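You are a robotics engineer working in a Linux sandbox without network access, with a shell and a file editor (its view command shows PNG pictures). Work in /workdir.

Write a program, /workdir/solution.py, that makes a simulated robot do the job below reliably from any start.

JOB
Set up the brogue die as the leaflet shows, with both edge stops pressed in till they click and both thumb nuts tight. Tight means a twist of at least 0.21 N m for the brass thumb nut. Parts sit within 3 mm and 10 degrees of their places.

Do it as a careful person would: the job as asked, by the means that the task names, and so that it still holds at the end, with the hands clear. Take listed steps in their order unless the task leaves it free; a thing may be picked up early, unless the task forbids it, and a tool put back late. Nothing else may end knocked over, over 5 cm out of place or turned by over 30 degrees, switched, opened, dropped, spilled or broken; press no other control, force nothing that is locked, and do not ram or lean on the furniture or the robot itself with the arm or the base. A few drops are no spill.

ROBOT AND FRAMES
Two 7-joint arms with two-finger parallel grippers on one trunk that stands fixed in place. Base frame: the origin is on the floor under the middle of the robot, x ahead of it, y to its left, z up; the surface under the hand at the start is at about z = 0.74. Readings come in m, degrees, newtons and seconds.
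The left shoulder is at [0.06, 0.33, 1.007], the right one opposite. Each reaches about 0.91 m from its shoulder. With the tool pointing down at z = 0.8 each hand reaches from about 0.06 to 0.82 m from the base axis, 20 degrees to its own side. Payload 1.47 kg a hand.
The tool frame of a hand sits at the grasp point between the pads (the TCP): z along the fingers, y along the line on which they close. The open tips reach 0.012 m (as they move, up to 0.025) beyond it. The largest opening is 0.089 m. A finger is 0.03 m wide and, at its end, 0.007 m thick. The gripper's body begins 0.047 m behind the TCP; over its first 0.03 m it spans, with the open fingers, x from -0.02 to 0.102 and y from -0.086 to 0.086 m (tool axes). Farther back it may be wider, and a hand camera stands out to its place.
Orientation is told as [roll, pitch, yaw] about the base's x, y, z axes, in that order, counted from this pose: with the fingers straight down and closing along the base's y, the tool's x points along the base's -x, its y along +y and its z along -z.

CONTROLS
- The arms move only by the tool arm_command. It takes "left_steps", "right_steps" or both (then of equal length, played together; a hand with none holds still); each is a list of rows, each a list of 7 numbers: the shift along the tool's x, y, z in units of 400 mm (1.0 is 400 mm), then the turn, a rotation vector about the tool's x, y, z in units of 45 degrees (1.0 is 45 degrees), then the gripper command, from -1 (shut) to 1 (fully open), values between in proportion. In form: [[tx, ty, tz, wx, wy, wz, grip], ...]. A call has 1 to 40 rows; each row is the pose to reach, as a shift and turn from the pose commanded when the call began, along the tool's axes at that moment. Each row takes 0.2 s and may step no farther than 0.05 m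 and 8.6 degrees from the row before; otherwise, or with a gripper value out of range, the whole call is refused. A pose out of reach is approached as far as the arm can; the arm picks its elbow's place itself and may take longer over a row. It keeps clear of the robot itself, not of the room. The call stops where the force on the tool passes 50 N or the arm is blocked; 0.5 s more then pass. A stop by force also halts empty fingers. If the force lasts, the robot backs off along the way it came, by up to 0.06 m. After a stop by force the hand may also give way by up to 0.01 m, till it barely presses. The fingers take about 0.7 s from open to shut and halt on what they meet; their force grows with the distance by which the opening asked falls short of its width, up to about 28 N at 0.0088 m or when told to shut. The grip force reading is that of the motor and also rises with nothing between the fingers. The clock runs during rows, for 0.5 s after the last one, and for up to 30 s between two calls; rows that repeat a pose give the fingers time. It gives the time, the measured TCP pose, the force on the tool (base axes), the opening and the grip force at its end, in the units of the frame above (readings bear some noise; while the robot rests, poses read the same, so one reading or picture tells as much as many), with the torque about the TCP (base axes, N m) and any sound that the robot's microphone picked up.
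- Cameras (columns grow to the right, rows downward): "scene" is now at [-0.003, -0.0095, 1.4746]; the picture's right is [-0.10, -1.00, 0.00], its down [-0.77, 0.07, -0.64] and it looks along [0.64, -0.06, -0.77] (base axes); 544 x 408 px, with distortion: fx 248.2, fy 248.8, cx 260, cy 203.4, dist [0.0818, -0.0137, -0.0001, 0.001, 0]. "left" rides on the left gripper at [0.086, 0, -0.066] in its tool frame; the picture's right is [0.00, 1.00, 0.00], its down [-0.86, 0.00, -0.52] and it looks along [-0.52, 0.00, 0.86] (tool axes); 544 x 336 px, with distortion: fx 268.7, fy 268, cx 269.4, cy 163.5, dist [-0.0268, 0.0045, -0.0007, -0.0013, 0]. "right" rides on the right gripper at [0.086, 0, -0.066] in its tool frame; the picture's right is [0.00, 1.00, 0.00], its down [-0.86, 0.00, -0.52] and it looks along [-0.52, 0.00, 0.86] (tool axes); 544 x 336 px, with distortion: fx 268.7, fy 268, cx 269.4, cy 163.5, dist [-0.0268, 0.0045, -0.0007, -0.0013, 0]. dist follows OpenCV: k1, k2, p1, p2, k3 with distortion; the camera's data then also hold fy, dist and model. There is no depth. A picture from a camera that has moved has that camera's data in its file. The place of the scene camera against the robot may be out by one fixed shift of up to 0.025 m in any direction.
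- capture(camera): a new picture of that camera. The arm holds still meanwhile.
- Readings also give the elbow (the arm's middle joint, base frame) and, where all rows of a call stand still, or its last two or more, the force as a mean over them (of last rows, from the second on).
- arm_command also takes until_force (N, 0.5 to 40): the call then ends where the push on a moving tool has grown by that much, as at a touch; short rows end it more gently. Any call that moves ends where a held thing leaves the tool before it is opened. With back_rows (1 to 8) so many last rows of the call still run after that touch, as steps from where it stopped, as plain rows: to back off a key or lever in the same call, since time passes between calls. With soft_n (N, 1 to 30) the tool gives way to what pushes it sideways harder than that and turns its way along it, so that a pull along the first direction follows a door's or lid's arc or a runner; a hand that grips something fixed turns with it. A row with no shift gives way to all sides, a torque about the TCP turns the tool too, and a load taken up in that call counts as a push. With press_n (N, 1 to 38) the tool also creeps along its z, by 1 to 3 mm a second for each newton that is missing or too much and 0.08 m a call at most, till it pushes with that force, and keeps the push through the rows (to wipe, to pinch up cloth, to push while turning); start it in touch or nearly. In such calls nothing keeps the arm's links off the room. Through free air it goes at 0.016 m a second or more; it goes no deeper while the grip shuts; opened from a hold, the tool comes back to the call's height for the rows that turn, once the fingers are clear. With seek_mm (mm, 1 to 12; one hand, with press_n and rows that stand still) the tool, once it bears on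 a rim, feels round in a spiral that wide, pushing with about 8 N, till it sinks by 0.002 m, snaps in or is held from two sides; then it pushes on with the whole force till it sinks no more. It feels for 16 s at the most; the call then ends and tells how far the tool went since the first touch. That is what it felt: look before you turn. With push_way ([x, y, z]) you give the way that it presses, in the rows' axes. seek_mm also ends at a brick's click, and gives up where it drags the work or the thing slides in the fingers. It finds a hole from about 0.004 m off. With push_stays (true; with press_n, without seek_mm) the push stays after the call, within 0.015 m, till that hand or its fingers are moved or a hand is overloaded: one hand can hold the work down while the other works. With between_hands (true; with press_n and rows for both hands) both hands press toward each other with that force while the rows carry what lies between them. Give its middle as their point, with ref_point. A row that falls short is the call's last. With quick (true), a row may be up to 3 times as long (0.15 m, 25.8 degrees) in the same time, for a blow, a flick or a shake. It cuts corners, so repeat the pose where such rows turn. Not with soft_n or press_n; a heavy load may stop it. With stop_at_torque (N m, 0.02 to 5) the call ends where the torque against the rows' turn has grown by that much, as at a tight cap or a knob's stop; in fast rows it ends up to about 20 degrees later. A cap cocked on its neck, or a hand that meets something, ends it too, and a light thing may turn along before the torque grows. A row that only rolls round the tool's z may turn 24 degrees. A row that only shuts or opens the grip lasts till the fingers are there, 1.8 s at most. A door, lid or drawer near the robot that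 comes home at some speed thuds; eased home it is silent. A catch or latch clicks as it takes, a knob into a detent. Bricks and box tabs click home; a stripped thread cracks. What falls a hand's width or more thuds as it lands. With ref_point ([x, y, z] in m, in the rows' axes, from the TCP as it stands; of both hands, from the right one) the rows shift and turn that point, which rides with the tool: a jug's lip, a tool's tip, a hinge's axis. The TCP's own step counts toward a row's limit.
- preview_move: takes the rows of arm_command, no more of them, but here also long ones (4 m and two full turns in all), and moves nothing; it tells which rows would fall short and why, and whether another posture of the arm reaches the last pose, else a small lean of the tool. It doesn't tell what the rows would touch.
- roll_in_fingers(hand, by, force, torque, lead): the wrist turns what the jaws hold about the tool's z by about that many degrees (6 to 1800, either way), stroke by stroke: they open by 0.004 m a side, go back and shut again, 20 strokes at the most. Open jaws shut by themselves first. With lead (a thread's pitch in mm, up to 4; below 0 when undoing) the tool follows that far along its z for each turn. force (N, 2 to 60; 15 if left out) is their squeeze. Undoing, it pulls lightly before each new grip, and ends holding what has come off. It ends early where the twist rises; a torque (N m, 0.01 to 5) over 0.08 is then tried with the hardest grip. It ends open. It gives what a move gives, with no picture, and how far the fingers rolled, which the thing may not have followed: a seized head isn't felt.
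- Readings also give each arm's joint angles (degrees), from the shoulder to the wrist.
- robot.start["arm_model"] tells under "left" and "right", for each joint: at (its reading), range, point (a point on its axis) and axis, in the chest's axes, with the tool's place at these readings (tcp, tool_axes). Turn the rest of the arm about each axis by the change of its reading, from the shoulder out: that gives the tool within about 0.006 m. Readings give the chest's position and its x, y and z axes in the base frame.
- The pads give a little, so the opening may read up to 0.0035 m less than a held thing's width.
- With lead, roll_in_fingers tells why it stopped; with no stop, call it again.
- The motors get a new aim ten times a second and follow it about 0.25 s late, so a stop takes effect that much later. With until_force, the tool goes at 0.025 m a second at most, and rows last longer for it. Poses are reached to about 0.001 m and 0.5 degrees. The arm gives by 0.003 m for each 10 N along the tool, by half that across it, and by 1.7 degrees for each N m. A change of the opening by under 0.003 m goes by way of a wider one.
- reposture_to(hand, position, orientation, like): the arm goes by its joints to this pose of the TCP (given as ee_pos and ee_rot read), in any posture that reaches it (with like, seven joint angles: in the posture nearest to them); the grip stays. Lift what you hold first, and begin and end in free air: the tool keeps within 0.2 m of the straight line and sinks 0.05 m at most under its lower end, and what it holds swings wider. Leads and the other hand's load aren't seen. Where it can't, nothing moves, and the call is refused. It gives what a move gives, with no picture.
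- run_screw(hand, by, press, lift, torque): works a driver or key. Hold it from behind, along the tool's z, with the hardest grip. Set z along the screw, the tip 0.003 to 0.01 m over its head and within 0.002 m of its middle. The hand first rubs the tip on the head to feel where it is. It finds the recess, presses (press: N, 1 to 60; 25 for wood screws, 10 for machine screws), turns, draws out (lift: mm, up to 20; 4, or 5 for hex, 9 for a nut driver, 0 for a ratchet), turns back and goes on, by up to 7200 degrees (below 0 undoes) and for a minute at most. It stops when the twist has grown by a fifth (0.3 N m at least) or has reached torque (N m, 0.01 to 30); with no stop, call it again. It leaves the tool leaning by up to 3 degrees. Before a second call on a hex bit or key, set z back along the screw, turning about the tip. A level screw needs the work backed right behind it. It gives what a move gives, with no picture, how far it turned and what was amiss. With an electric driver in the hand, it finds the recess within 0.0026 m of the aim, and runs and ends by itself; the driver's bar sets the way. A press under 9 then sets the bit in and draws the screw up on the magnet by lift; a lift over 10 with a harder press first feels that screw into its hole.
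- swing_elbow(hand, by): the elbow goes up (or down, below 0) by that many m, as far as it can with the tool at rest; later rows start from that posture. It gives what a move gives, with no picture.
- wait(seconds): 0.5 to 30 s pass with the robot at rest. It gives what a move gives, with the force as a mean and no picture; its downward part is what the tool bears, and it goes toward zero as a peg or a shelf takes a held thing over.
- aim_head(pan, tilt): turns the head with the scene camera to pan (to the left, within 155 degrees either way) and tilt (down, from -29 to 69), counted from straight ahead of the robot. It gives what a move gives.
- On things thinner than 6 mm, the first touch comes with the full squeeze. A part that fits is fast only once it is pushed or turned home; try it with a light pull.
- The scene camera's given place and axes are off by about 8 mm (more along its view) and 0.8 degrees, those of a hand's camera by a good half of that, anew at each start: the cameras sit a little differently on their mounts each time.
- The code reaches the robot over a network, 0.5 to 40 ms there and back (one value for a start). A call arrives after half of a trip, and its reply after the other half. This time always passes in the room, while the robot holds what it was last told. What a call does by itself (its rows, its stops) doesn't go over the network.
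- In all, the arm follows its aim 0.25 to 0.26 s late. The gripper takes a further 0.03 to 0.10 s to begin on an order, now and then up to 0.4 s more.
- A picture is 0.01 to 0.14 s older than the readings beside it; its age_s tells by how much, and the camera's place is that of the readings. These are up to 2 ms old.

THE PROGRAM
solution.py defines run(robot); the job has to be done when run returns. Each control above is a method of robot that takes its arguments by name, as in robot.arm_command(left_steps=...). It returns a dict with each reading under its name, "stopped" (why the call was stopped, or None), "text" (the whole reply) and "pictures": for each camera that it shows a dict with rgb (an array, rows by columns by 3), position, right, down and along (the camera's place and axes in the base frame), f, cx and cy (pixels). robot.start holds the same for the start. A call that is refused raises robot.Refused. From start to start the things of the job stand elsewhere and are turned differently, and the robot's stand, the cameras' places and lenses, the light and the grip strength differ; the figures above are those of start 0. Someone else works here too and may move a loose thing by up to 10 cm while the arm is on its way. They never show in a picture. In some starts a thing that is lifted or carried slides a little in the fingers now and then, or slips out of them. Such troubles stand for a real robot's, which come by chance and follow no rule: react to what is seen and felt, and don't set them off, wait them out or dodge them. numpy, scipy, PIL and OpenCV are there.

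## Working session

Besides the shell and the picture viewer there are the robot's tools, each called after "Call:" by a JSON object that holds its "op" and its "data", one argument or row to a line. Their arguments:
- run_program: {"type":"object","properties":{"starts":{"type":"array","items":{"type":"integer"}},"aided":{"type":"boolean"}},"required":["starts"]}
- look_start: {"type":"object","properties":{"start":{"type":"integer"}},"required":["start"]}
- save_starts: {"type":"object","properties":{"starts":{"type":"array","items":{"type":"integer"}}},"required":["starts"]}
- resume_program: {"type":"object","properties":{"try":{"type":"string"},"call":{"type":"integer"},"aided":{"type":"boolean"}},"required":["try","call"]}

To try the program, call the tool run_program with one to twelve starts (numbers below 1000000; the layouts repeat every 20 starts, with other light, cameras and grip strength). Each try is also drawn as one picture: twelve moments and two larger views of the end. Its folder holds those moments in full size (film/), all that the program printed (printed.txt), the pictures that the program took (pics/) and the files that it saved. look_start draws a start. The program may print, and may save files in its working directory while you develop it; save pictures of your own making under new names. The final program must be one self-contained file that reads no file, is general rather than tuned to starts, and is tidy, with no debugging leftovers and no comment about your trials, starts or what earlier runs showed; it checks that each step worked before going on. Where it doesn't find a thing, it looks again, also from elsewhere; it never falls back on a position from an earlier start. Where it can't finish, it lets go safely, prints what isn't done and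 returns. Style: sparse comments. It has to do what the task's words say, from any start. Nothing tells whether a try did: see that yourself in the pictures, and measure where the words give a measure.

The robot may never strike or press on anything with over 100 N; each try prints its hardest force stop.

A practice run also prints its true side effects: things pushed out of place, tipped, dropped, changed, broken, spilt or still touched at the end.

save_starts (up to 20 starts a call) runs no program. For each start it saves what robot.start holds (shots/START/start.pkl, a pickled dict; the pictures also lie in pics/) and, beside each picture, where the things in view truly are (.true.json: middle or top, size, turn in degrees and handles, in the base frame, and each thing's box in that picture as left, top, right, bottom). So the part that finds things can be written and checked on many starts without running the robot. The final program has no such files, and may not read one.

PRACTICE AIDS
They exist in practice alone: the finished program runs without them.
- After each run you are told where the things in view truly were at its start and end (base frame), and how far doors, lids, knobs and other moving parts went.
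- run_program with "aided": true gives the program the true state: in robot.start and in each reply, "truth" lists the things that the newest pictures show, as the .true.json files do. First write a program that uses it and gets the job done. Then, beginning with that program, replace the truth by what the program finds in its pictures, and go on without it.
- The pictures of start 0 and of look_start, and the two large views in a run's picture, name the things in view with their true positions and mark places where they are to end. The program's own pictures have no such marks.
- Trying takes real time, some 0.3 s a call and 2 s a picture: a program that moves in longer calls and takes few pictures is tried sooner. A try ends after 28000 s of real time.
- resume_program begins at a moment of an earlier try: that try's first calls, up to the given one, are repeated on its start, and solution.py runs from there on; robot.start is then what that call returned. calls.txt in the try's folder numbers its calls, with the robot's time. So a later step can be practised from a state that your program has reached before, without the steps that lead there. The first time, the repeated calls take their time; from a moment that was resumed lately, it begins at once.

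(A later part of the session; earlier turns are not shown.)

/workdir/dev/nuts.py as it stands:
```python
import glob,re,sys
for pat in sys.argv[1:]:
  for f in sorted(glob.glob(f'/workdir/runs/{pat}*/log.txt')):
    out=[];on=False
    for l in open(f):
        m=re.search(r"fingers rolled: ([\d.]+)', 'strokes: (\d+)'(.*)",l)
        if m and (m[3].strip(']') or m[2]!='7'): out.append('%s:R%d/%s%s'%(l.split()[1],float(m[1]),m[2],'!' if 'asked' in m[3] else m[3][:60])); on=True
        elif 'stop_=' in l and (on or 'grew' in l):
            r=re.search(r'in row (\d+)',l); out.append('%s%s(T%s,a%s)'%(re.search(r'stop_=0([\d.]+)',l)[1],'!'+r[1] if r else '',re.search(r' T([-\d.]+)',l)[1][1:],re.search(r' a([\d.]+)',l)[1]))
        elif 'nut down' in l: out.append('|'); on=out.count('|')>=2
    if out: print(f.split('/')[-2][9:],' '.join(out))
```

```bash
cd /workdir/src; cat a_head.py d_arm.py
```

```text
"""Sets up the brogue die as its leaflet shows: punches, edge stops, springs, stripper plate, thumb nuts."""
import re
from contextlib import suppress
from dataclasses import dataclass
from functools import cached_property, lru_cache
from itertools import permutations, product

import cv2
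import numpy as np
from scipy.optimize import least_squares
from scipy.spatial.transform import Rotation

MM = 1e-3
UP = np.array([0.0, 0.0, 1.0])
OPEN = 89 * MM
PAD_HALF = 15
BENCH_Z = 0.74
CRUISE_Z = BENCH_Z + 105 * MM
TWIST, LEAST_TWIST = 0.33, 0.25
PITCH = 1.25
SEEN = 0.45
SLANT_DOUBT = 0.05
EDGE_DOUBT = 0.17
HOLE_DOUBT = 0.32
MISS_DOUBT = 0.12
SPARE_TRIES = 24
GRAZING = 100

# The kit in mm, from the middle of the die's top face; x points away from the robot.
BENCH, BOARD, SPRING_TOP, PLATE_TOP, THREAD_START, STUD_TOP = -36, -22, 28, 36, 43, 51
LEAFLET_X = 150
SMALL_HOLES = [(x, y) for x in (13, -13) for y in (-44, 0, 44)]
LARGE_HOLES = [(0, y) for y in (-66, -22, 22, 66)]
DIAMOND_HOLES = [(0, -88), (0, 88)]
STOP_HOLES = [(37, 66), (37, -66)]
STUDS = [(0, -115), (0, 115)]
DIE_PATTERN = np.array([(*p, 0, r) for holes, r in ((SMALL_HOLES, 4.6), (LARGE_HOLES, 6.1), (STOP_HOLES, 4.0))
                        for p in holes]) * MM
PLATE_PATTERN = np.array([(*p, 0, r) for holes, r in ((SMALL_HOLES, 3.5), (LARGE_HOLES, 5.3), (DIAMOND_HOLES, 5.6),
                                                      (STUDS, 5.3)) for p in holes]) * MM
# Fixed blocks: x range, y range, top.
BLOCKS = {"board": (-170, 130, -360, 360, BOARD), "die": (-36, 51, -135, 135, 0), "rack": (-120, 40, 160, 345, -14),
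          "holder": (25, 65, -322, -198, -10), "left bearer": (-148, -92, 97, 103, -12),
          "right bearer": (-148, -92, -103, -97, -12), "next board": (-175, 150, -900, -394, -31),
          "next kit": (-175, 150, -900, -404, -5), "shoe": (-175, 200, -900, -620, 150)}


@dataclass(frozen=True)
class Kind:
    """A kind of part; lengths in mm, angles in degrees."""
    name: str
    colour: str
    profile: tuple       # (height, half width) from the foot up
    anchors: tuple       # heights at which it is gripped: standing, lying
    bite: float          # how far the fingers reach past that point
    seats: list
    headings: tuple = (0,)           # of the hand at the seat, against the die
    leans: tuple = (35, 30, 40, 25)  # of the hand at the seat, the best first
    entry: float = 0     # height of its foot where it first meets its seat
    depth: float = 9     # how far it is led in from there
    snag: float = 5      # how far it must get to be past all on which it can catch
    home: float = -14.5  # height of its foot once seated
    store: tuple = ()    # the holes of the rack or holder that are made for it
    socket: float = 8    # how deep those are
    flats: int = 0       # angle between the ways in which it can be gripped, if it is not round
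    fringe: float = 0    # width of the dark rim that does not show its colour

    @property
    def drab(self):
        return self.colour in ("steel", "black")

    @property
    def length(self):
        return self.profile[-1][0] * MM

    @property
    def thickness(self):
        return 2 * max(r for _, r in self.profile) * MM

    def width(self, height):
        return 2 * np.interp(height, *zip(*self.profile)) * MM


def punch(shank, tip):
    return (0, shank - 1.5), (1.5, shank), (35, shank), (39, tip), (49, tip)


ANY_HEADING = tuple(range(-90, 91, 15))
SMALL = Kind("small punch", "steel", punch(4.25, 2), (30, 29), 8, SMALL_HOLES,
             store=((-95, 230), (-95, 318), (-40, 186), (-40, 274), (15, 230), (15, 274)))
LARGE = Kind("large punch", "gold", punch(5.75, 3.75), (30, 27), 8, LARGE_HOLES,
             store=((-95, 274), (-40, 230), (15, 186), (15, 318)))
DIAMOND = Kind("diamond punch", "black", punch(5.5, 2.75), (44, 27), 6, DIAMOND_HOLES, headings=(-45, 45),
               store=((-95, 186), (-40, 318)), flats=90)
STOP = Kind("edge stop", "gold", ((0, 3.75), (11.9, 3.75), (12, 6.5), (54, 6.5)), (45, 38), 9, STOP_HOLES,
            home=-12, store=((45, -228), (45, -292)), socket=12)
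SPRING = Kind("spring", "red", ((0, 10.5), (28, 10.5)), (20, 18), 9, STUDS, ANY_HEADING, (35, 25, 45, 15, 55),
              entry=STUD_TOP, depth=25, snag=21, home=0, fringe=0.7)
PLATE = Kind("stripper plate", "blue", ((0, 28), (8, 28)), (4, 4), 9, [(0, 0)], (-90, 90), (10, 0, 20, 30),
             entry=STUD_TOP, depth=STUD_TOP - SPRING_TOP, snag=20, home=SPRING_TOP, flats=180)
NUT = Kind("thumb nut", "gold", ((0, 9), (4.4, 9), (4.5, 15), (16, 15)), (10, 10), 8, STUDS, ANY_HEADING,
           (25, 15, 35, 45, 0, 55), entry=STUD_TOP, depth=STUD_TOP - THREAD_START, home=THREAD_START, fringe=0.3)
PUNCHES = (SMALL, LARGE, DIAMOND)
LEAFLET_ORDER = (*PUNCHES, STOP, SPRING, PLATE, NUT)


class Failed(Exception):
    """A step that could not be done."""


class Mishap(Exception):
    """A move that went wrong and can be tried again."""


def unit(v):
    return np.asarray(v, float) / np.maximum(np.linalg.norm(v, axis=-1, keepdims=True), 1e-12)


def ramp(value, low, high):
    return np.clip((value - low) / (high - low), 0, 1)


def spin(vector):
    """Rotation matrix of a rotation vector in degrees."""
    return cv2.Rodrigues(np.radians(np.asarray(vector, float)))[0]


def spokes(count):
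    """Level unit vectors all round."""
    angles = np.linspace(0, 2 * np.pi, count, endpoint=False)
    return np.c_[np.cos(angles), np.sin(angles), np.zeros(count)]


def angle(axes, other):
    return Rotation.from_matrix(axes.T @ other).as_rotvec(degrees=True)


def wrap(degrees, period=360):
    return (degrees + period / 2) % period - period / 2


def bearing(v):
    return np.degrees(np.arctan2(v[1], v[0]))


def apart(a, b):
    """Level distance."""
    return np.linalg.norm((a - b)[..., :2], axis=-1)


def tool(heading, lean=0.0):
    """Tool axes with the camera towards `heading` and the fingers leaning that way from straight down."""
    return spin(UP * heading) @ spin([0, -lean, 0]) @ np.diag([1.0, -1.0, -1.0])


def heading_of(axes):
    return bearing(axes[:, 1]) + 90


class Frame:
    def __init__(self, origin, axes):
        self.origin, self.axes = np.array(origin, float), np.array(axes, float)

    def __mul__(self, inner):
        return Frame(self.world(inner.origin), self.axes @ inner.axes)

    @property
    def yaw(self):
        return bearing(self.axes[:, 0])

    def world(self, points):
        return self.origin + np.asarray(points) @ self.axes.T

    def local(self, points):
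        return (np.asarray(points) - self.origin) @ self.axes

    def at(self, x, y, z=0.0):
        return self.world(np.array([x, y, z]) * MM)

    def within(self, x, y, z, turn=0.0):
        """The frame at that place in this one, turned about its z."""
        return Frame(self.at(x, y, z), self.axes @ spin(UP * turn))

    def moved(self, shift, turn=(0, 0, 0)):
        """Shifted by mm and turned by degrees, both in the base frame."""
        return Frame(self.origin + np.asarray(shift) * MM, spin(turn) @ self.axes)

    def raised(self, mm):
        return self.moved(UP * mm)


@dataclass(eq=False)
class Part:
    kind: Kind
    frame: Frame          # at its foot, z along its axis
    state: str = "loose"  # or "stored", "seated"
    score: float = 0

    @classmethod
    def along(cls, kind, middle, axis, score):
        axis = -axis if kind is SPRING and axis[2] < 0 else axis
        axes = spin(UP * bearing(axis)) @ spin([0, np.degrees(np.arccos(np.clip(axis[2], -1, 1))), 0])
        return cls(kind, Frame(middle - axis * kind.length / 2, axes), score=score)

    @property
    def middle(self):
        return self.frame.world(UP * self.kind.length / 2)

    @property
    def pose(self):
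        return np.r_[self.middle, self.frame.axes[:, 2]][None]

    @property
    def tilt(self):
        return np.degrees(np.arccos(np.clip(self.frame.axes[2, 2], -1, 1)))

    @property
    def stands(self):
        return self.tilt < (20 if self.state == "stored" else 10)

    def rings(self):
        """Its surface as rings of points, from the foot up."""
        ring = spokes(20)[:, :2]
        if self.kind.flats:
            ring = np.array([(1, 1), (-1, 1), (-1, -1), (1, -1)]) * [131 / 28 if self.kind is PLATE else 1, 1]
        return self.frame.world([np.c_[ring * r, np.full(len(ring), z)] * MM for z, r in self.kind.profile])

    def surface(self, steps=12):
        rings = self.rings()
        return np.linspace(rings[:-1], rings[1:], steps).reshape(-1, 3)

    def covers(self, point, margin):
        """Whether the point is under or beside it."""
        half_size = self.frame.local(self.surface()).max(0)[:2]
        return np.all(np.abs(self.frame.local(point)[..., :2]) < half_size + margin, -1)

    def pieces(self):
        """Its body as convex pieces."""
        rings = self.rings()
        return zip(rings, rings[1:])


@lru_cache(maxsize=None)
def hand_points(opening):
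    """Points that fill the fingers, and the rest of the hand, in the tool frame."""
    def fill(boxes, step):
        points = np.concatenate([list(product(*[np.linspace(a, b, int(np.ceil((b - a) / step)) + 1) for a, b in box]))
                                 for box in boxes])
        return np.r_[points, points * [1, -1, 1]] * MM

    y, z = opening / MM / 2, tip_reach(opening)
    fingers = [((-PAD_HALF, PAD_HALF), (y, y + 6.5), (z - 38, z)), ((-8, 8), (y + 6.5, y + 12.5), (z - 38, z - 7))]
    rest = [((-8, 8), (y + 6, y + 22), (-47, z - 30)), ((-8, 8), (y + 6, 55 + y / 2), (-47, -30)),
            ((-20, 20), (0, 60 + y / 2), (-77, -47)), ((20, 102), (0, 20), (-87, -47)),
            ((-42, 42), (0, 30), (-287, -77)), ((-25, 25), (30, 55), (-287, -77))]
    wrist = [spokes(24) * radius - 247 * UP for radius in (60, 90, 122)]
    return fill(fingers, 3.5), np.r_[fill(rest, 12), np.concatenate(wrist) * MM]


class Arm:
    """One arm, moved in the base frame. `aim` is the pose last commanded, from which rows count."""

    def __init__(self, robot, side):
        self.robot, self.side, self.reading = robot, side, robot.start
        self.sign = 1 if side == "left" else -1
        chest = np.array(robot.start["chest axes"]).T
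        self.shoulder = robot.start["chest position"] + chest @ robot.start["arm_model"][side]["point"][0]
        self.rest = Frame(self.shoulder + [0.34, self.sign * 0.08, 0.06], tool(0))
        self.camera = self.pose.local(robot.start["pictures"][side]["position"])
        self.mount, self.wood = np.zeros(6), None
        self.aim, self.opening = self.pose, OPEN
        self.load = None  # the held part's foot in the tool frame
        self.clicked = False
        self.other = None

    @property
    def pose(self):
        angles = Rotation.from_euler("xyz", self.reading[self.side + "_ee_rot"], degrees=True)
        return Frame(self.reading[self.side + "_ee_pos"], angles.as_matrix() @ np.diag([-1.0, 1.0, -1.0]))

    @property
    def width(self):
        return self.reading[self.side + "_grip_width"]

    @property
    def joints(self):
        return np.array(self.reading[self.side + "_joint angles"])

    @property
    def parked(self):
        return np.linalg.norm(self.aim.origin - self.rest.origin) < 20 * MM

    @property
    def stopped(self):
        return self.reading["stopped"] or ""

    def facing(self, point):
        return bearing(point - self.shoulder)

    def stretch(self, pose):
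        """Distance from the shoulder to the wrist's middle at this pose."""
        along = pose.axes[:, 2]
        offset = pose.origin - 0.247 * along - self.shoulder
        return np.hypot(offset @ along, np.linalg.norm(offset - (offset @ along) * along) - 0.076)

    def strain(self, pose):
        """How awkward the pose is for this arm; infinite where it is out of reach."""
        stretch, turn = self.stretch(pose), abs(wrap(heading_of(pose.axes) - self.facing(pose.origin)))
        across = -self.sign * pose.origin[1]
        if not 0.25 < stretch < 0.634 or turn > 150 or across > 0.29:
            return np.inf
        return 25 * ramp(stretch, 0.58, 0.634) + 15 * ramp(stretch, 0.38, 0.25) + 30 * ramp(across, 0, 0.29) + turn / 10

    def rows(self, poses):
        """The poses as rows that count from the aim."""
        grip = 2 * self.opening / OPEN - 1
        rows = [[*self.aim.local(pose.origin) / 0.4, *angle(self.aim.axes, pose.axes) / 45, grip] for pose in poses]
        return {self.side + "_steps": np.array(rows).tolist()}

    def play(self, poses, **options):
        """Runs through the poses; False if the arm was stopped or fell short."""
        for first in range(0, len(poses), 40):
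            start, chunk = self.aim, poses[first:first + 40]
            self.reading = self.robot.arm_command(**self.rows(chunk), **options)
            self.aim = chunk[-1]
            trace(self, len(chunk), options)
            self.clicked |= bool(re.search(r"heard.*(snap|click)", self.reading["text"]))
            short = "out of reach" in self.reading["text"]
            if "row's line" in self.stopped:
                way = unit(self.aim.origin - start.origin)
                self.aim = Frame(start.origin + way * (way @ (self.pose.origin - start.origin)), self.aim.axes)
            elif self.stopped or short or "seek_mm" in options:
                self.aim = self.pose
            if self.load is not None and (self.width < 2.5 * MM or "left the tool" in self.stopped):
                raise Mishap("it slipped out of the fingers")
            if self.stopped or short:
                return False
        return True

    def line(self, start, goal, step=45, turn_step=8):
        """Poses from start to goal that turn the way round which the last joint allows."""
        begin, end = (self.facing(p.origin) + wrap(heading_of(p.axes) - self.facing(p.origin)) for p in (start, goal))
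        rest = angle(start.axes, spin(UP * (begin - end)) @ goal.axes)
        turn = np.linalg.norm(start.axes @ rest + UP * (end - begin))
        count = int(max(np.linalg.norm(goal.origin - start.origin) / (step * MM), turn / turn_step)) + 1
        return [Frame(start.origin + (goal.origin - start.origin) * t,
                      spin(UP * (end - begin) * t) @ start.axes @ spin(rest * t))
                for t in np.arange(1, count + 1) / count]

    def move(self, goal, step=45):
        """Goes straight to the goal and comes to rest there."""
        return self.play(self.line(self.aim, goal, step) + [goal] * 2)

    def push(self, shift, force=8):
        """Goes slowly by that many mm; False if it met something."""
        return self.play(self.line(self.aim, self.aim.moved(shift), 4), until_force=force)

    def lower(self, mm, force=8):
        return self.push(-UP * mm, force)

    def overhead(self, pose, load):
        """The pose, high enough for the hand and its load to pass over everything on the bench."""
        drop = max(32 * MM, 0 if load is None else np.linalg.norm(load) + 3 * MM)
        high = pose.raised(max(0, CRUISE_Z + drop - pose.origin[2]) / MM)
        inward = unit((self.shoulder - pose.origin) * [1, 1, 0])
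        return high.moved(inward * np.clip(self.stretch(high) - 0.63, 0, 0.02) / MM)

    def miss(self, goal):
        """How far the load's foot, or else the TCP, is from where it would be at the goal, mm."""
        point = np.zeros(3) if self.load is None else self.load
        return np.linalg.norm(self.pose.world(point) - goal.world(point)) / MM

    def settle(self, goal, tolerance, slant=1.0):
        """Takes out what the arm fell short of the goal."""
        if np.linalg.norm(angle(self.pose.axes, goal.axes)) > slant:
            self.aim = self.pose
        elif self.miss(goal) > tolerance:
            point = np.zeros(3) if self.load is None else self.load
            self.aim = Frame(self.pose.world(point) - self.aim.axes @ point, self.aim.axes)
        else:
            return
        self.move(goal)

    def travel(self, goal, tolerance=3.0):
        """Goes up, across and down to the goal, the other arm out of the way."""
        if goal is not self.rest:
            self.other.park()
        if self.load is None:
            self.ease()
        for attempt in range(3):
            if attempt:
                self.unfold()
            up, over = self.overhead(self.aim, self.load), self.overhead(goal, self.load)
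            poses = []
            for start, end, step in ((self.aim, up, 20), (up, over, 45), (over, goal, 20)):
                if np.linalg.norm(end.origin - start.origin) > 0.1 * MM or not np.allclose(start.axes, end.axes):
                    poses += self.line(start, end, step) + [end]
            if self.play(poses + [goal] * 2):
                self.settle(goal, tolerance)
                if self.miss(goal) < 5:
                    return
        raise Mishap("the arm did not get there")

    def can_follow(self, waypoints):
        self.other.park()
        self.ease()
        poses = [pose for a, b in zip([self.aim] + waypoints, waypoints) for pose in self.line(a, b, 200, 50)]
        try:
            text = self.robot.preview_move(**self.rows(poses))["text"]
            if "every row" not in text: dbg("preview", text[:200].replace("\n", " "))
            return "every row is in reach" in text
        except self.robot.Refused:
            return True

    def grip(self, opening):
        self.opening = min(opening, OPEN)
        self.play([self.aim] * 2)

    def release(self, opening):
        """Lets go and draws the fingers straight up."""
        self.load = None
        self.grip(opening)
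        self.move(self.aim.raised(32), 8)

    def seek(self, mm):
        """Feels round for the hole or stud under the load; True if the load came to be held by it."""
        self.play([self.aim] * 2, press_n=8, seek_mm=mm, push_way=(-UP @ self.aim.axes).tolist())
        return "held from two sides" in self.stopped

    def turn(self, degrees, step, **options):
        """Turns the hand about its own axis, the way a nut tightens."""
        angles = np.linspace(0, degrees, int(abs(degrees) / step) + 2)[1:]
        self.play([self.aim.within(0, 0, 0, turn) for turn in angles], **options)

    def roll(self, degrees):
        """Runs a nut down its thread, and brings the wrist back to the middle of its range."""
        self.reading = self.robot.roll_in_fingers(hand=self.side, by=degrees, torque=TWIST, lead=PITCH)
        self.aim, self.opening = self.pose, self.width
        trace(self, 0, {})
        self.turn(self.sign * self.joints[6], 15)

    def wring(self, twist):
        """Turns a nut slowly with the hardest grip; True if it took that twist."""
        self.grip(0)
        self.turn(14, 0.4, stop_at_torque=twist)
        return "torque grew" in self.stopped

    def look(self, name=""):
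        picture = self.robot.capture(camera=self.side)["pictures"][self.side]
        keep(self, name, picture)
        return View(picture, self.pose, self.camera, self.mount, self.width, self.wood)

    def look_from(self, pose, name=""):
        """A picture from the pose, or from as near to it as the arm gets."""
        self.opening = OPEN
        with suppress(Mishap):
            self.travel(pose)
        return self.look(name)

    def park(self):
        if not self.parked:
            self.travel(self.rest)

    def stand_down(self):
        """Sets down what it still holds and goes to rest with the fingers open."""
        if self.load is not None:
            with suppress(Mishap):
                self.lower(150, 4)
            self.release(self.width + 10 * MM)
        self.opening = OPEN
        self.park()

    def unfold(self):
        """Takes the posture in which the elbow stays up and the last joint is mid-range."""
        self.move(self.overhead(self.aim, self.load), 20)
        front = Frame(self.shoulder + [0.39, 0, 0.02], tool(0))
        for axes in (self.aim.axes, tool(0, 70)):
            self.move(Frame(self.shoulder + [0.42, 0, 0.04], axes))
            with suppress(self.robot.Refused):
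                self.reading = self.robot.reposture_to(hand=self.side, position=front.origin.tolist(),
                                                       orientation=[0.0, 0.0, 180.0], like=[0, 5, 0, 110, 0, 70, 0])
                self.aim = front
                trace(self, -1, {})
                return
        self.move(front)

    def ease(self):
        """Unfolds the arm where its joints have wound up."""
        if np.any(np.abs(self.joints[2::2]) > (60, 85, 125)):
            self.unfold()
```

```bash
cd /workdir/src; sed -n 1,304p f_job.py
```

```text
class Job:
    def __init__(self, robot):
        self.arms = [Arm(robot, "left"), Arm(robot, "right")]
        self.arms[1].other, self.arms[0].other = self.arms
        self.scene = None
        self.done = []
        self.plate_moved = False

    def nearer(self, point):
        return min(self.arms, key=lambda arm: apart(arm.shoulder, point))

    def calibrate(self, arm):
        """Finds the die, and from several views of its holes the true place of the arm's camera."""
        for x, y, z in ((0.5, -0.04, 1.0), (0.52, 0.1 * arm.sign, 1.02), (0.52, -0.16 * arm.sign, 1.02),
                        (0.42, 0, 1.02), (0.6, 0, 0.98), (0.5, 0.28 * arm.sign, 1.02)):
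            views = [arm.look_from(Frame([x, y, z], tool(0, 32)), "survey")]
            die = find_pattern(views[0], DIE_PATTERN, BENCH_Z - BENCH * MM, False)
            if die is None:
                continue
            plate = find_pattern(views[0], PLATE_PATTERN, die.origin[2] - 4 * MM, True)
            facing = arm.facing(die.origin)
            for x, y, z, turn, lean in ((-30, 0, 100, 25, 40), (-40, 10, 100, -35, 35), (-110, 0, 100, -80, 10),
                                        (-130, 30, 100, 0, 10), (-110, 30, 100, 75, 15), (-110, 40, 100, 140, 0)):
                pose = Frame(die.at(x, arm.sign * y, z), tool(facing + arm.sign * turn, lean))
                views.append(arm.look_from(pose, "cal"))
            solved = solve_mount(views, [die, plate] if plate else [die])
            if solved:
                arm.mount, (die, *_) = solved
                arm.wood = wood_colour(views, die)
                return die
        raise Failed("the die was not found")

    def lookouts(self, near):
        """Pictures that cover the bench between them, those nearest to `near` first."""
        places = [self.scene.die.at(x, y, 0) for x in (10, -150) for y in (250, 80, -90, -260)]
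        for place in sorted(places, key=lambda point: apart(point, near)):
            yield self.nearer(place).look_from(Frame(place + [-0.07, 0, 0.21], tool(0, 35)), "scan")

    def survey(self):
        """Notes what stands in the rack and the holder, and where the loose parts lie."""
        scene, die = self.scene, self.scene.die
        views = list(self.lookouts(die.at(0, 1000)))
        scene.parts += find_plate(scene, sorted(views, key=lambda view: apart(view.position, die.at(-120, 0)))[:2])
        for kind in (SMALL, LARGE, DIAMOND, STOP):
            finders = [Finder(scene, kind, [view]) for view in views]
            for hole in kind.store:
                part = Part(kind, die.within(*hole, BOARD), "stored")
                part.score = max(finder.score(part) for finder in finders)
                dbg("stored", _p(part))
                if part.score > SEEN / 2:
                    scene.parts.append(part)
        for kind in (SPRING, NUT):
            found = [part for view in views for part in Finder(scene, kind, [view]).find(die.origin, 1)]
            for part in sorted(found, key=lambda part: -part.score):
                known = scene.of(kind)
                if all(apart(part.middle, other.middle) > 20 * MM for other in known):
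                    dbg("survey", _p(part))
                    if part.score > SEEN and len(known) < len(kind.seats):
                        scene.parts.append(part)
        scene.note_clutter(views)

    def examine(self, kind, near, without):
        """The likeliest part at or close to `near`, measured in two close pictures."""
        for _ in range(2):
            arm = self.nearer(near)
            facing = arm.facing(near)
            views = []
            for side in (-1, 1):
                pose = Frame([*near[:2], max(near[2] + 0.1, CRUISE_Z + 0.04)], tool(facing, 35))
                pose = pose.moved(spin(UP * facing) @ [-55, side * 55, 0])
                pose = pose.moved(unit(pose.axes[:, 2] * [1, 1, 0]) * min(0, 0.61 - arm.stretch(pose)) / MM)
                views.append(arm.look_from(pose, "near"))
            found = (find_plate(self.scene, views) if kind is PLATE
                     else Finder(self.scene, kind, views, without).find(near, 0.13))
            dbg("examine", *[_p(p) for p in found[:3]])
            found.sort(key=lambda part: 1.5 * apart(part.middle, near) - part.score)
            part = next((part for part in found if part.state != "seated"
                         or part.score > SEEN / 2 and self.is_seated(self.nearer(part.middle), part)), None)
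            if part is None or part.state == "seated" or part.score < 0.7 * SEEN or apart(part.middle, near) < 35 * MM:
                break
            near = part.middle
        return part

    def sightings(self, kind, last):
        """What is seen where a part was `last` known to be, and then all over the bench."""
        near, tried = last.middle if last else self.scene.die.origin, []
        if last:
            yield self.examine(kind, near, last)
        for view in self.lookouts(near):
            guesses = (find_plate(self.scene, [view]) if kind is PLATE
                       else Finder(self.scene, kind, [view], last).find(near, 1))
            dbg("search", *[_p(p) for p in guesses[:3]])
            for guess in guesses[:2]:
                if guess.score > 0.8 * SEEN and all(apart(guess.middle, point) > 25 * MM for point in tried):
                    tried.append(guess.middle)
                    yield self.examine(kind, guess.middle, last)

    def locate(self, kind, last):
        """Replaces what was known of a loose part by what is seen now."""
        best = None
        for part in filter(None, self.sightings(kind, last)):
            best = part if best is None or part.state == "seated" or part.score > best.score else best
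            if best.state == "seated" or best.score > SEEN:
                break
        if best is None or best.score < SEEN / 2:
            raise Failed(f"a {kind.name} was not found")
        self.scene.parts = [part for part in self.scene.parts if part is not last] + [best]
        return best

    def sees(self, view, part):
        if part.kind is PLATE:
            top = part.frame.within(0, 0, PLATE.length / MM, 90)
            points, pixels = measure_holes(view, top, PLATE_PATTERN)
            dbg("sees plate holes", np.linalg.norm(view.pixels(top.world(points)) - pixels, axis=1).round(1))
            return (np.linalg.norm(view.pixels(top.world(points)) - pixels, axis=1) < 4).sum() >= 8
        score = Finder(self.scene, part.kind, [view], part).score(part)
        dbg("sees", _p(part), "%.2f" % score)
        return score > SEEN / 2

    def view_of(self, arm, part):
        """A slanting picture of a part in the die."""
        die = self.scene.die
        x, y, z = die.local(part.middle) / MM
        pose = Frame(die.at(x - 125, y + arm.sign * 40, max(90, z + 65)), tool(die.yaw - arm.sign * 90, 30))
        return arm.look_from(pose, "check")

    @staticmethod
    def press_home(arm, stop):
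        """Presses on an edge stop's top with the shut fingers; True if it clicks or is all the way in."""
        pose = stop.frame * hold_on(-UP, STOP.leans[0], STOP.length / MM, 0, 0)
        arm.grip(0)
        arm.travel(pose.raised(12), 1.0)
        arm.clicked = False
        arm.lower(22, 25)
        home = arm.clicked or abs(arm.pose.origin[2] - pose.origin[2]) < 2 * MM
        dbg("press", arm.clicked, (arm.pose.origin[2] - pose.origin[2]) / MM)
        arm.move(pose.raised(30), 8)
        return home

    def is_seated(self, arm, part):
        if part.kind is STOP:
            return self.press_home(arm, part)
        if part.kind is PLATE:
            seen = self.examine(PLATE, part.middle, part)
            return seen is not None and seen.tilt < 1.5 and np.linalg.norm(seen.middle - part.middle) < 3 * MM
        return self.sees(self.view_of(arm, part), part)

    def take(self, plan):
        arm, part, pose = plan.arm, plan.part, plan.spun * plan.hold
        way = 35 * unit(pose.axes[:, 1] * pose.axes[2, 1] - UP)
        arm.opening = plan.opening
        arm.travel(pose.moved(-way), 1.0)
        part.state = "loose"
        exempt = part.kind.store or self.scene.doubt(part) or part.kind is PLATE and not part.stands
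        if not exempt and not self.sees(arm.look("hover"), part):
            raise Mishap("it is no longer where it was")
        if not arm.push(way) and arm.pose.origin[2] > pose.origin[2] + 2.5 * MM:
            arm.move(pose.moved(-way), 8)
            raise Mishap("something is in the fingers' way")
        foot = arm.pose.local(plan.spun.origin) * [1, 0, 1]
        arm.grip(0)
        least = 0 if plan.purpose == "shift" else plan.width - 4.5 * MM
        if not max(2.5 * MM, least) < arm.width < plan.width + 2.5 * MM:
            arm.release(plan.opening)
            raise Mishap("the fingers did not shut on it")
        arm.load = foot
        if not arm.push(6 * UP, 12):
            arm.release(plan.opening)
            raise Mishap("it is stuck")

    def insert(self, plan, entry):
        """Leads the held part into its hole or onto its stud; True if it went in."""
        arm, kind = plan.arm, plan.part.kind
        snag = min(kind.snag, plan.depth - 2)

        def sunk():
            return (entry.origin[2] - arm.pose.origin[2]) / MM

        arm.clicked = False
        arm.settle(entry.raised(25), 1.5, 0.4 if kind is PLATE else 1.0)
        if arm.lower(22):
            arm.settle(entry.raised(3), 0.6)
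            arm.lower(3 + plan.depth + (3 if kind is PLATE else 0))
        for reach in (4, 7):
            if sunk() > snag:
                break
            if arm.seek(reach) and kind not in (SPRING, PLATE) or arm.clicked:
                return True
            if sunk() < snag:
                arm.move(Frame([*entry.origin[:2], arm.aim.origin[2] + 4 * MM], entry.axes), 8)
                arm.lower(4 + plan.depth - sunk())
        if kind is SPRING and sunk() > plan.depth + 3:
            arm.lower(plan.depth - sunk())
        return sunk() > 0.6 * snag

    def put(self, plan):
        arm, part = plan.arm, plan.part
        axes = plan.target.axes @ plan.hold.axes
        entry = Frame(plan.target.origin - axes @ arm.load, axes)
        arm.travel(entry.raised(25))
        if plan.purpose in ("lay", "shift"):
            arm.lower(35, 4)
        elif not self.insert(plan, entry):
            raise Mishap("it did not go in")
        elif plan.purpose == "seat" and part.kind is STOP and not arm.clicked:
            arm.lower(10, 15)
        part.frame = plan.target
        for miss in self.scene.misses_at(part):
            self.scene.misses.remove(miss)
        arm.release(plan.width + release_gap(part.kind))

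    def recover(self, plan):
        """Puts back what is still held; what fell is noted as lying under the hand."""
        arm, part = plan.arm, plan.part
        part.state = "loose"
        if arm.load is not None:
            with suppress(Mishap):
                if arm.width > 2.5 * MM:
                    arm.travel((plan.spun * plan.hold).raised(25), 1.0)
                    arm.lower(35, 4)
            x, y, _ = self.scene.die.local(arm.pose.world(arm.load)) / MM
            part.frame = self.scene.die.within(x, y, BOARD)
            arm.release(plan.opening)

    def carry(self, plan, seat=None):
        """Carries out the plan, and makes sure that a part that was to be seated is."""
        arm, part = plan.arm, plan.part
        try:
            self.take(plan)
            self.put(plan)
        except Mishap as mishap:
            print(f"{part.kind.name}: {mishap}; looking again")
            self.scene.misses.append(Part(part.kind, part.frame))
            self.recover(plan)
            return
        if plan.purpose == "seat":
            part.frame = self.scene.home(part.kind, seat)
            if part.kind is STOP and arm.clicked or self.is_seated(arm, part):
                part.state = "seated"
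            else:
                print(f"{part.kind.name}: it is not home; looking again")

    def shove(self, plan):
        arm, part = plan.arm, plan.part
        self.scene.misses.append(Part(part.kind, part.frame))
        arm.grip(0)
        arm.travel(plan.start.raised(35), 1.0)
        if arm.lower(35, 5) or arm.pose.origin[2] < plan.start.origin[2] + 2.5 * MM:
            arm.push(plan.shift, 6)
            part.frame = part.frame.moved((arm.pose.origin - plan.start.origin) * [1, 1, 0] / MM)
        arm.move(arm.aim.raised(35), 8)

    def uncover(self, kind):
        """Lays the plate aside, as a part may have rolled under it; False if that cannot help."""
        if self.plate_moved or kind in (PLATE, NUT):
            return False
        self.plate_moved = True
        plate = self.locate(PLATE, next(iter(self.scene.of(PLATE)), None))
        plan = Planner(self.scene, self.arms, plate).plate_aside()
        if plan:
            self.carry(plan)
            self.locate(PLATE, plate)
        return bool(plan)

    def advance(self, part):
        """Takes the part a step nearer to its seat."""
        scene = self.scene
        beside_plate = any(plate.covers(part.middle, 25 * MM) for plate in scene.of(PLATE))
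        if part.kind in PUNCHES and beside_plate and scene.doubt(part) and self.uncover(part.kind):
            return
        seat = min(scene.free_seats(part.kind), key=lambda seat: apart(scene.die.at(*seat), part.middle) > 5 * MM)
        dbg("PART", _p(part), seat)
        plan = Planner(scene, self.arms, part).plan(seat)
        if isinstance(plan, Shove):
            dbg("shove", plan.arm.side, _hl(plan.start), np.round(scene.die.local(plan.start.origin) / MM), np.round(plan.shift))
            self.shove(plan)
        elif plan:
            self.carry(plan, seat)
        else:
            scene.misses.append(Part(part.kind, part.frame))
            raise Mishap("it cannot be gripped where it seems to lie")

    def install(self, kind):
        """Fills all seats of the kind, keeping to one part till that is seated."""
        scene, part = self.scene, None
        for _ in range(len(kind.seats) + SPARE_TRIES):
            if not scene.free_seats(kind):
                return
            if part is None or part.state == "seated":
                part = next(iter(sorted(scene.of(kind, "loose"), key=lambda part: part.middle[1])
                                 + scene.of(kind, "stored")), None)
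            try:
                if part is None or part.state == "loose":
                    part = self.locate(kind, part)
                if part.state != "seated":
                    self.advance(part)
            except Mishap as mishap:
                print(f"{kind.name}: {mishap}; looking again")
            except Failed:
                if not self.uncover(kind):
                    raise
        if scene.free_seats(kind):
            raise Failed(f"a {kind.name} could not be put in its place")
```

```bash
cd /workdir/dev; python nuts.py 021 022 025 028; ls ../runs | tail -20
```

```text
60 r:R281/4! .33(T.16,a0.4) .25!7(T.04,a12.2) | l:R282/4! .33(T.14,a0.6) .25!11(T.05,a10.8) | .33(T.01,a0.3) .25!7(T.12,a12.0) |
62 r:R281/4! .33(T.18,a0.5) .25!29(T0.16,a3.8) | l:R281/5! .33(T.03,a0.5) .25!11(T.09,a10.9) | .33(T.08,a0.5) .25!25(T.13,a4.9) |
64 r:R281/4! .33(T0.03,a0.4) .25!24(T.04,a5.8) | l:R330/7! .33(T.12,a0.4) .25(T.14,a0.7) l:R169/4! .33(T.13,a0.6) .25!30(T.04,a3.9) | .33(T.11,a0.4) .25!27(T0.13,a4.9) |
65 r:R281/4! .33!36(T.07,a0.5) | l:R282/4! .33(T.29,a0.9) .25(T.24,a0.7) l:R194/5! .33(T.13,a0.6) .25!6(T.18,a12.8) | .33(T.35,a0.5) .25!4(T.07,a13.6) |
67 r:R482/8! .33(T.11,a0.4) .25!26(T0.02,a4.6) | l:R282/4! .33!27(T0.06,a4.8) | .33(T.13,a0.4) .25!31(T.08,a2.7) |
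68 r:R272/4! .33!3(T.06,a13.9) | l:R272/4! .33!5(T.02,a13.2) | .33!3(T.02,a13.6) |
69 r:R579/8] .33!21(T0.11,a6.3) | l:R281/4! .33!34(T.04,a1.7) | .33!22(T0.04,a6.1) |
63 r:R272/4! .33!12(T0.14,a10.4) | l:R271/4! .33!9(T0.06,a12.0) | .33!13(T0.05,a10.3) |
70 r:R282/4! .33!23(T0.01,a6.1) | l:R281/4! .33(T.11,a0.5) .25!24(T0.02,a6.0) | .33!23(T.03,a6.0) |
71 r:R281/5! .33!21(T.02,a7.0) | l:R339/6! .33(T.14,a0.6) .25(T.17,a0.6) l:R17/2! .33(T.10,a0.3) .25!15(T0.03,a9.2) | .33!20(T0.01,a7.2) |
72 r:R427/6! .33!21(T.06,a7.3) | l:R439/8! .33(T.14,a0.3) .25(T.07,a0.1) l:R241/8! .33!13(T.00,a9.7) | .33!20(T0.01,a7.2) |
74 r:R281/4! .33(T.24,a0.6) .25(T.21,a0.6) r:R17/2! .33(T.14,a0.2) .25!11(T0.11,a10.7) | l:R339/8! .33!14(T0.05,a9.5) | .33(T.14,a0.5) .25!14(T0.02,a9.7) |
75 r:R272/4! .33(T.09,a0.5) .25(T.12,a0.6) r:R2/2! .33!3(T.04,a13.8) | l:R272/4! .33!36(T0.01,a1.1) | .33(T.14,a0.7) .25(T.16,a0.3) r:R1/2! .33!4(T0.01,a13.8) |
76 r:R271/4! .33!26(T0.06,a4.5) | l:R281/4! .33!36(T0.02,a0.9) | .33!31(T0.07,a2.9) |
77 r:R271/4! .33!13(T0.02,a10.2) | l:R271/4! .33!27(T0.01,a4.3) | .33!18(T0.15,a8.4) |
78 r:R281/4! .33!16(T.03,a9.1) | r:R271/4! .33!35(T0.10,a1.7) | .33!10(T.13,a11.2) |
79 r:R271/4! .33(T.12,a0.4) .25!24(T.12,a5.4) | l:R387/8! .33!3(T0.03,a14.0) | .33(T.18,a0.3) .25!34(T0.01,a2.2) |
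101 r:R466/9] .33(T.20,a0.5) .25(T.17,a0.4) r:R17/2! .33(T.08,a0.2) .25!9(T.03,a11.3) | l:R281/4! .33!32(T.06,a2.8) | .33(T.06,a0.5) .25!7(T0.09,a12.3) |
102 r:R281/4! .33(T.09,a0.3) .25!28(T0.10,a4.2) | l:R421/8! .33(T.02,a0.3) .25!13(T0.01,a9.6) | .33(T.16,a0.6) .25!34(T.06,a2.1) |
103 r:R271/4! .33(T.14,a0.5) .25(T.05,a0.2) r:R324/9! .33!11(T0.04,a10.4) | l:R382/10, 'stopped: the arm has no room for the strokes'] .33!8(T.00,a12.5) | .33(T.25,a0.6) .25(T.02,a0.3) r:R2/2! .33!15(T0.05,a9.5) |
107 r:R476/8! .33(T.09,a0.5) .25!20(T.02,a6.9) | l:R415/8! .33!27(T.02,a4.7) | .33(T.02,a0.3) .25!25(T0.07,a5.4) |
108 r:R271/4! .33(T.16,a0.4) .25!29(T.06,a3.6) | l:R299/5! .33(T.03,a0.5) .25!22(T0.02,a6.6) | .33(T.14,a0.2) .25(T.24,a0.8) r:R1/2! .33(T.18,a0.4) .25(T.31,a0.4) r:R233/9] .33!4(T.21,a13.9) |
113 r:R291/5! .33!33(T.03,a2.0) | l:R281/4! .33(T.14,a0.6) .25!36(T.01,a0.9) | .33!34(T.02,a1.9) |
024_start81
024_start84
024_start88
025_start100
025_start101
025_start102
025_start103
025_start104
025_start105
025_start106
025_start107
025_start108
025_start109
026_start85
026_start87
027_start110
027_start111
027_start112
027_start113
028_start113
```

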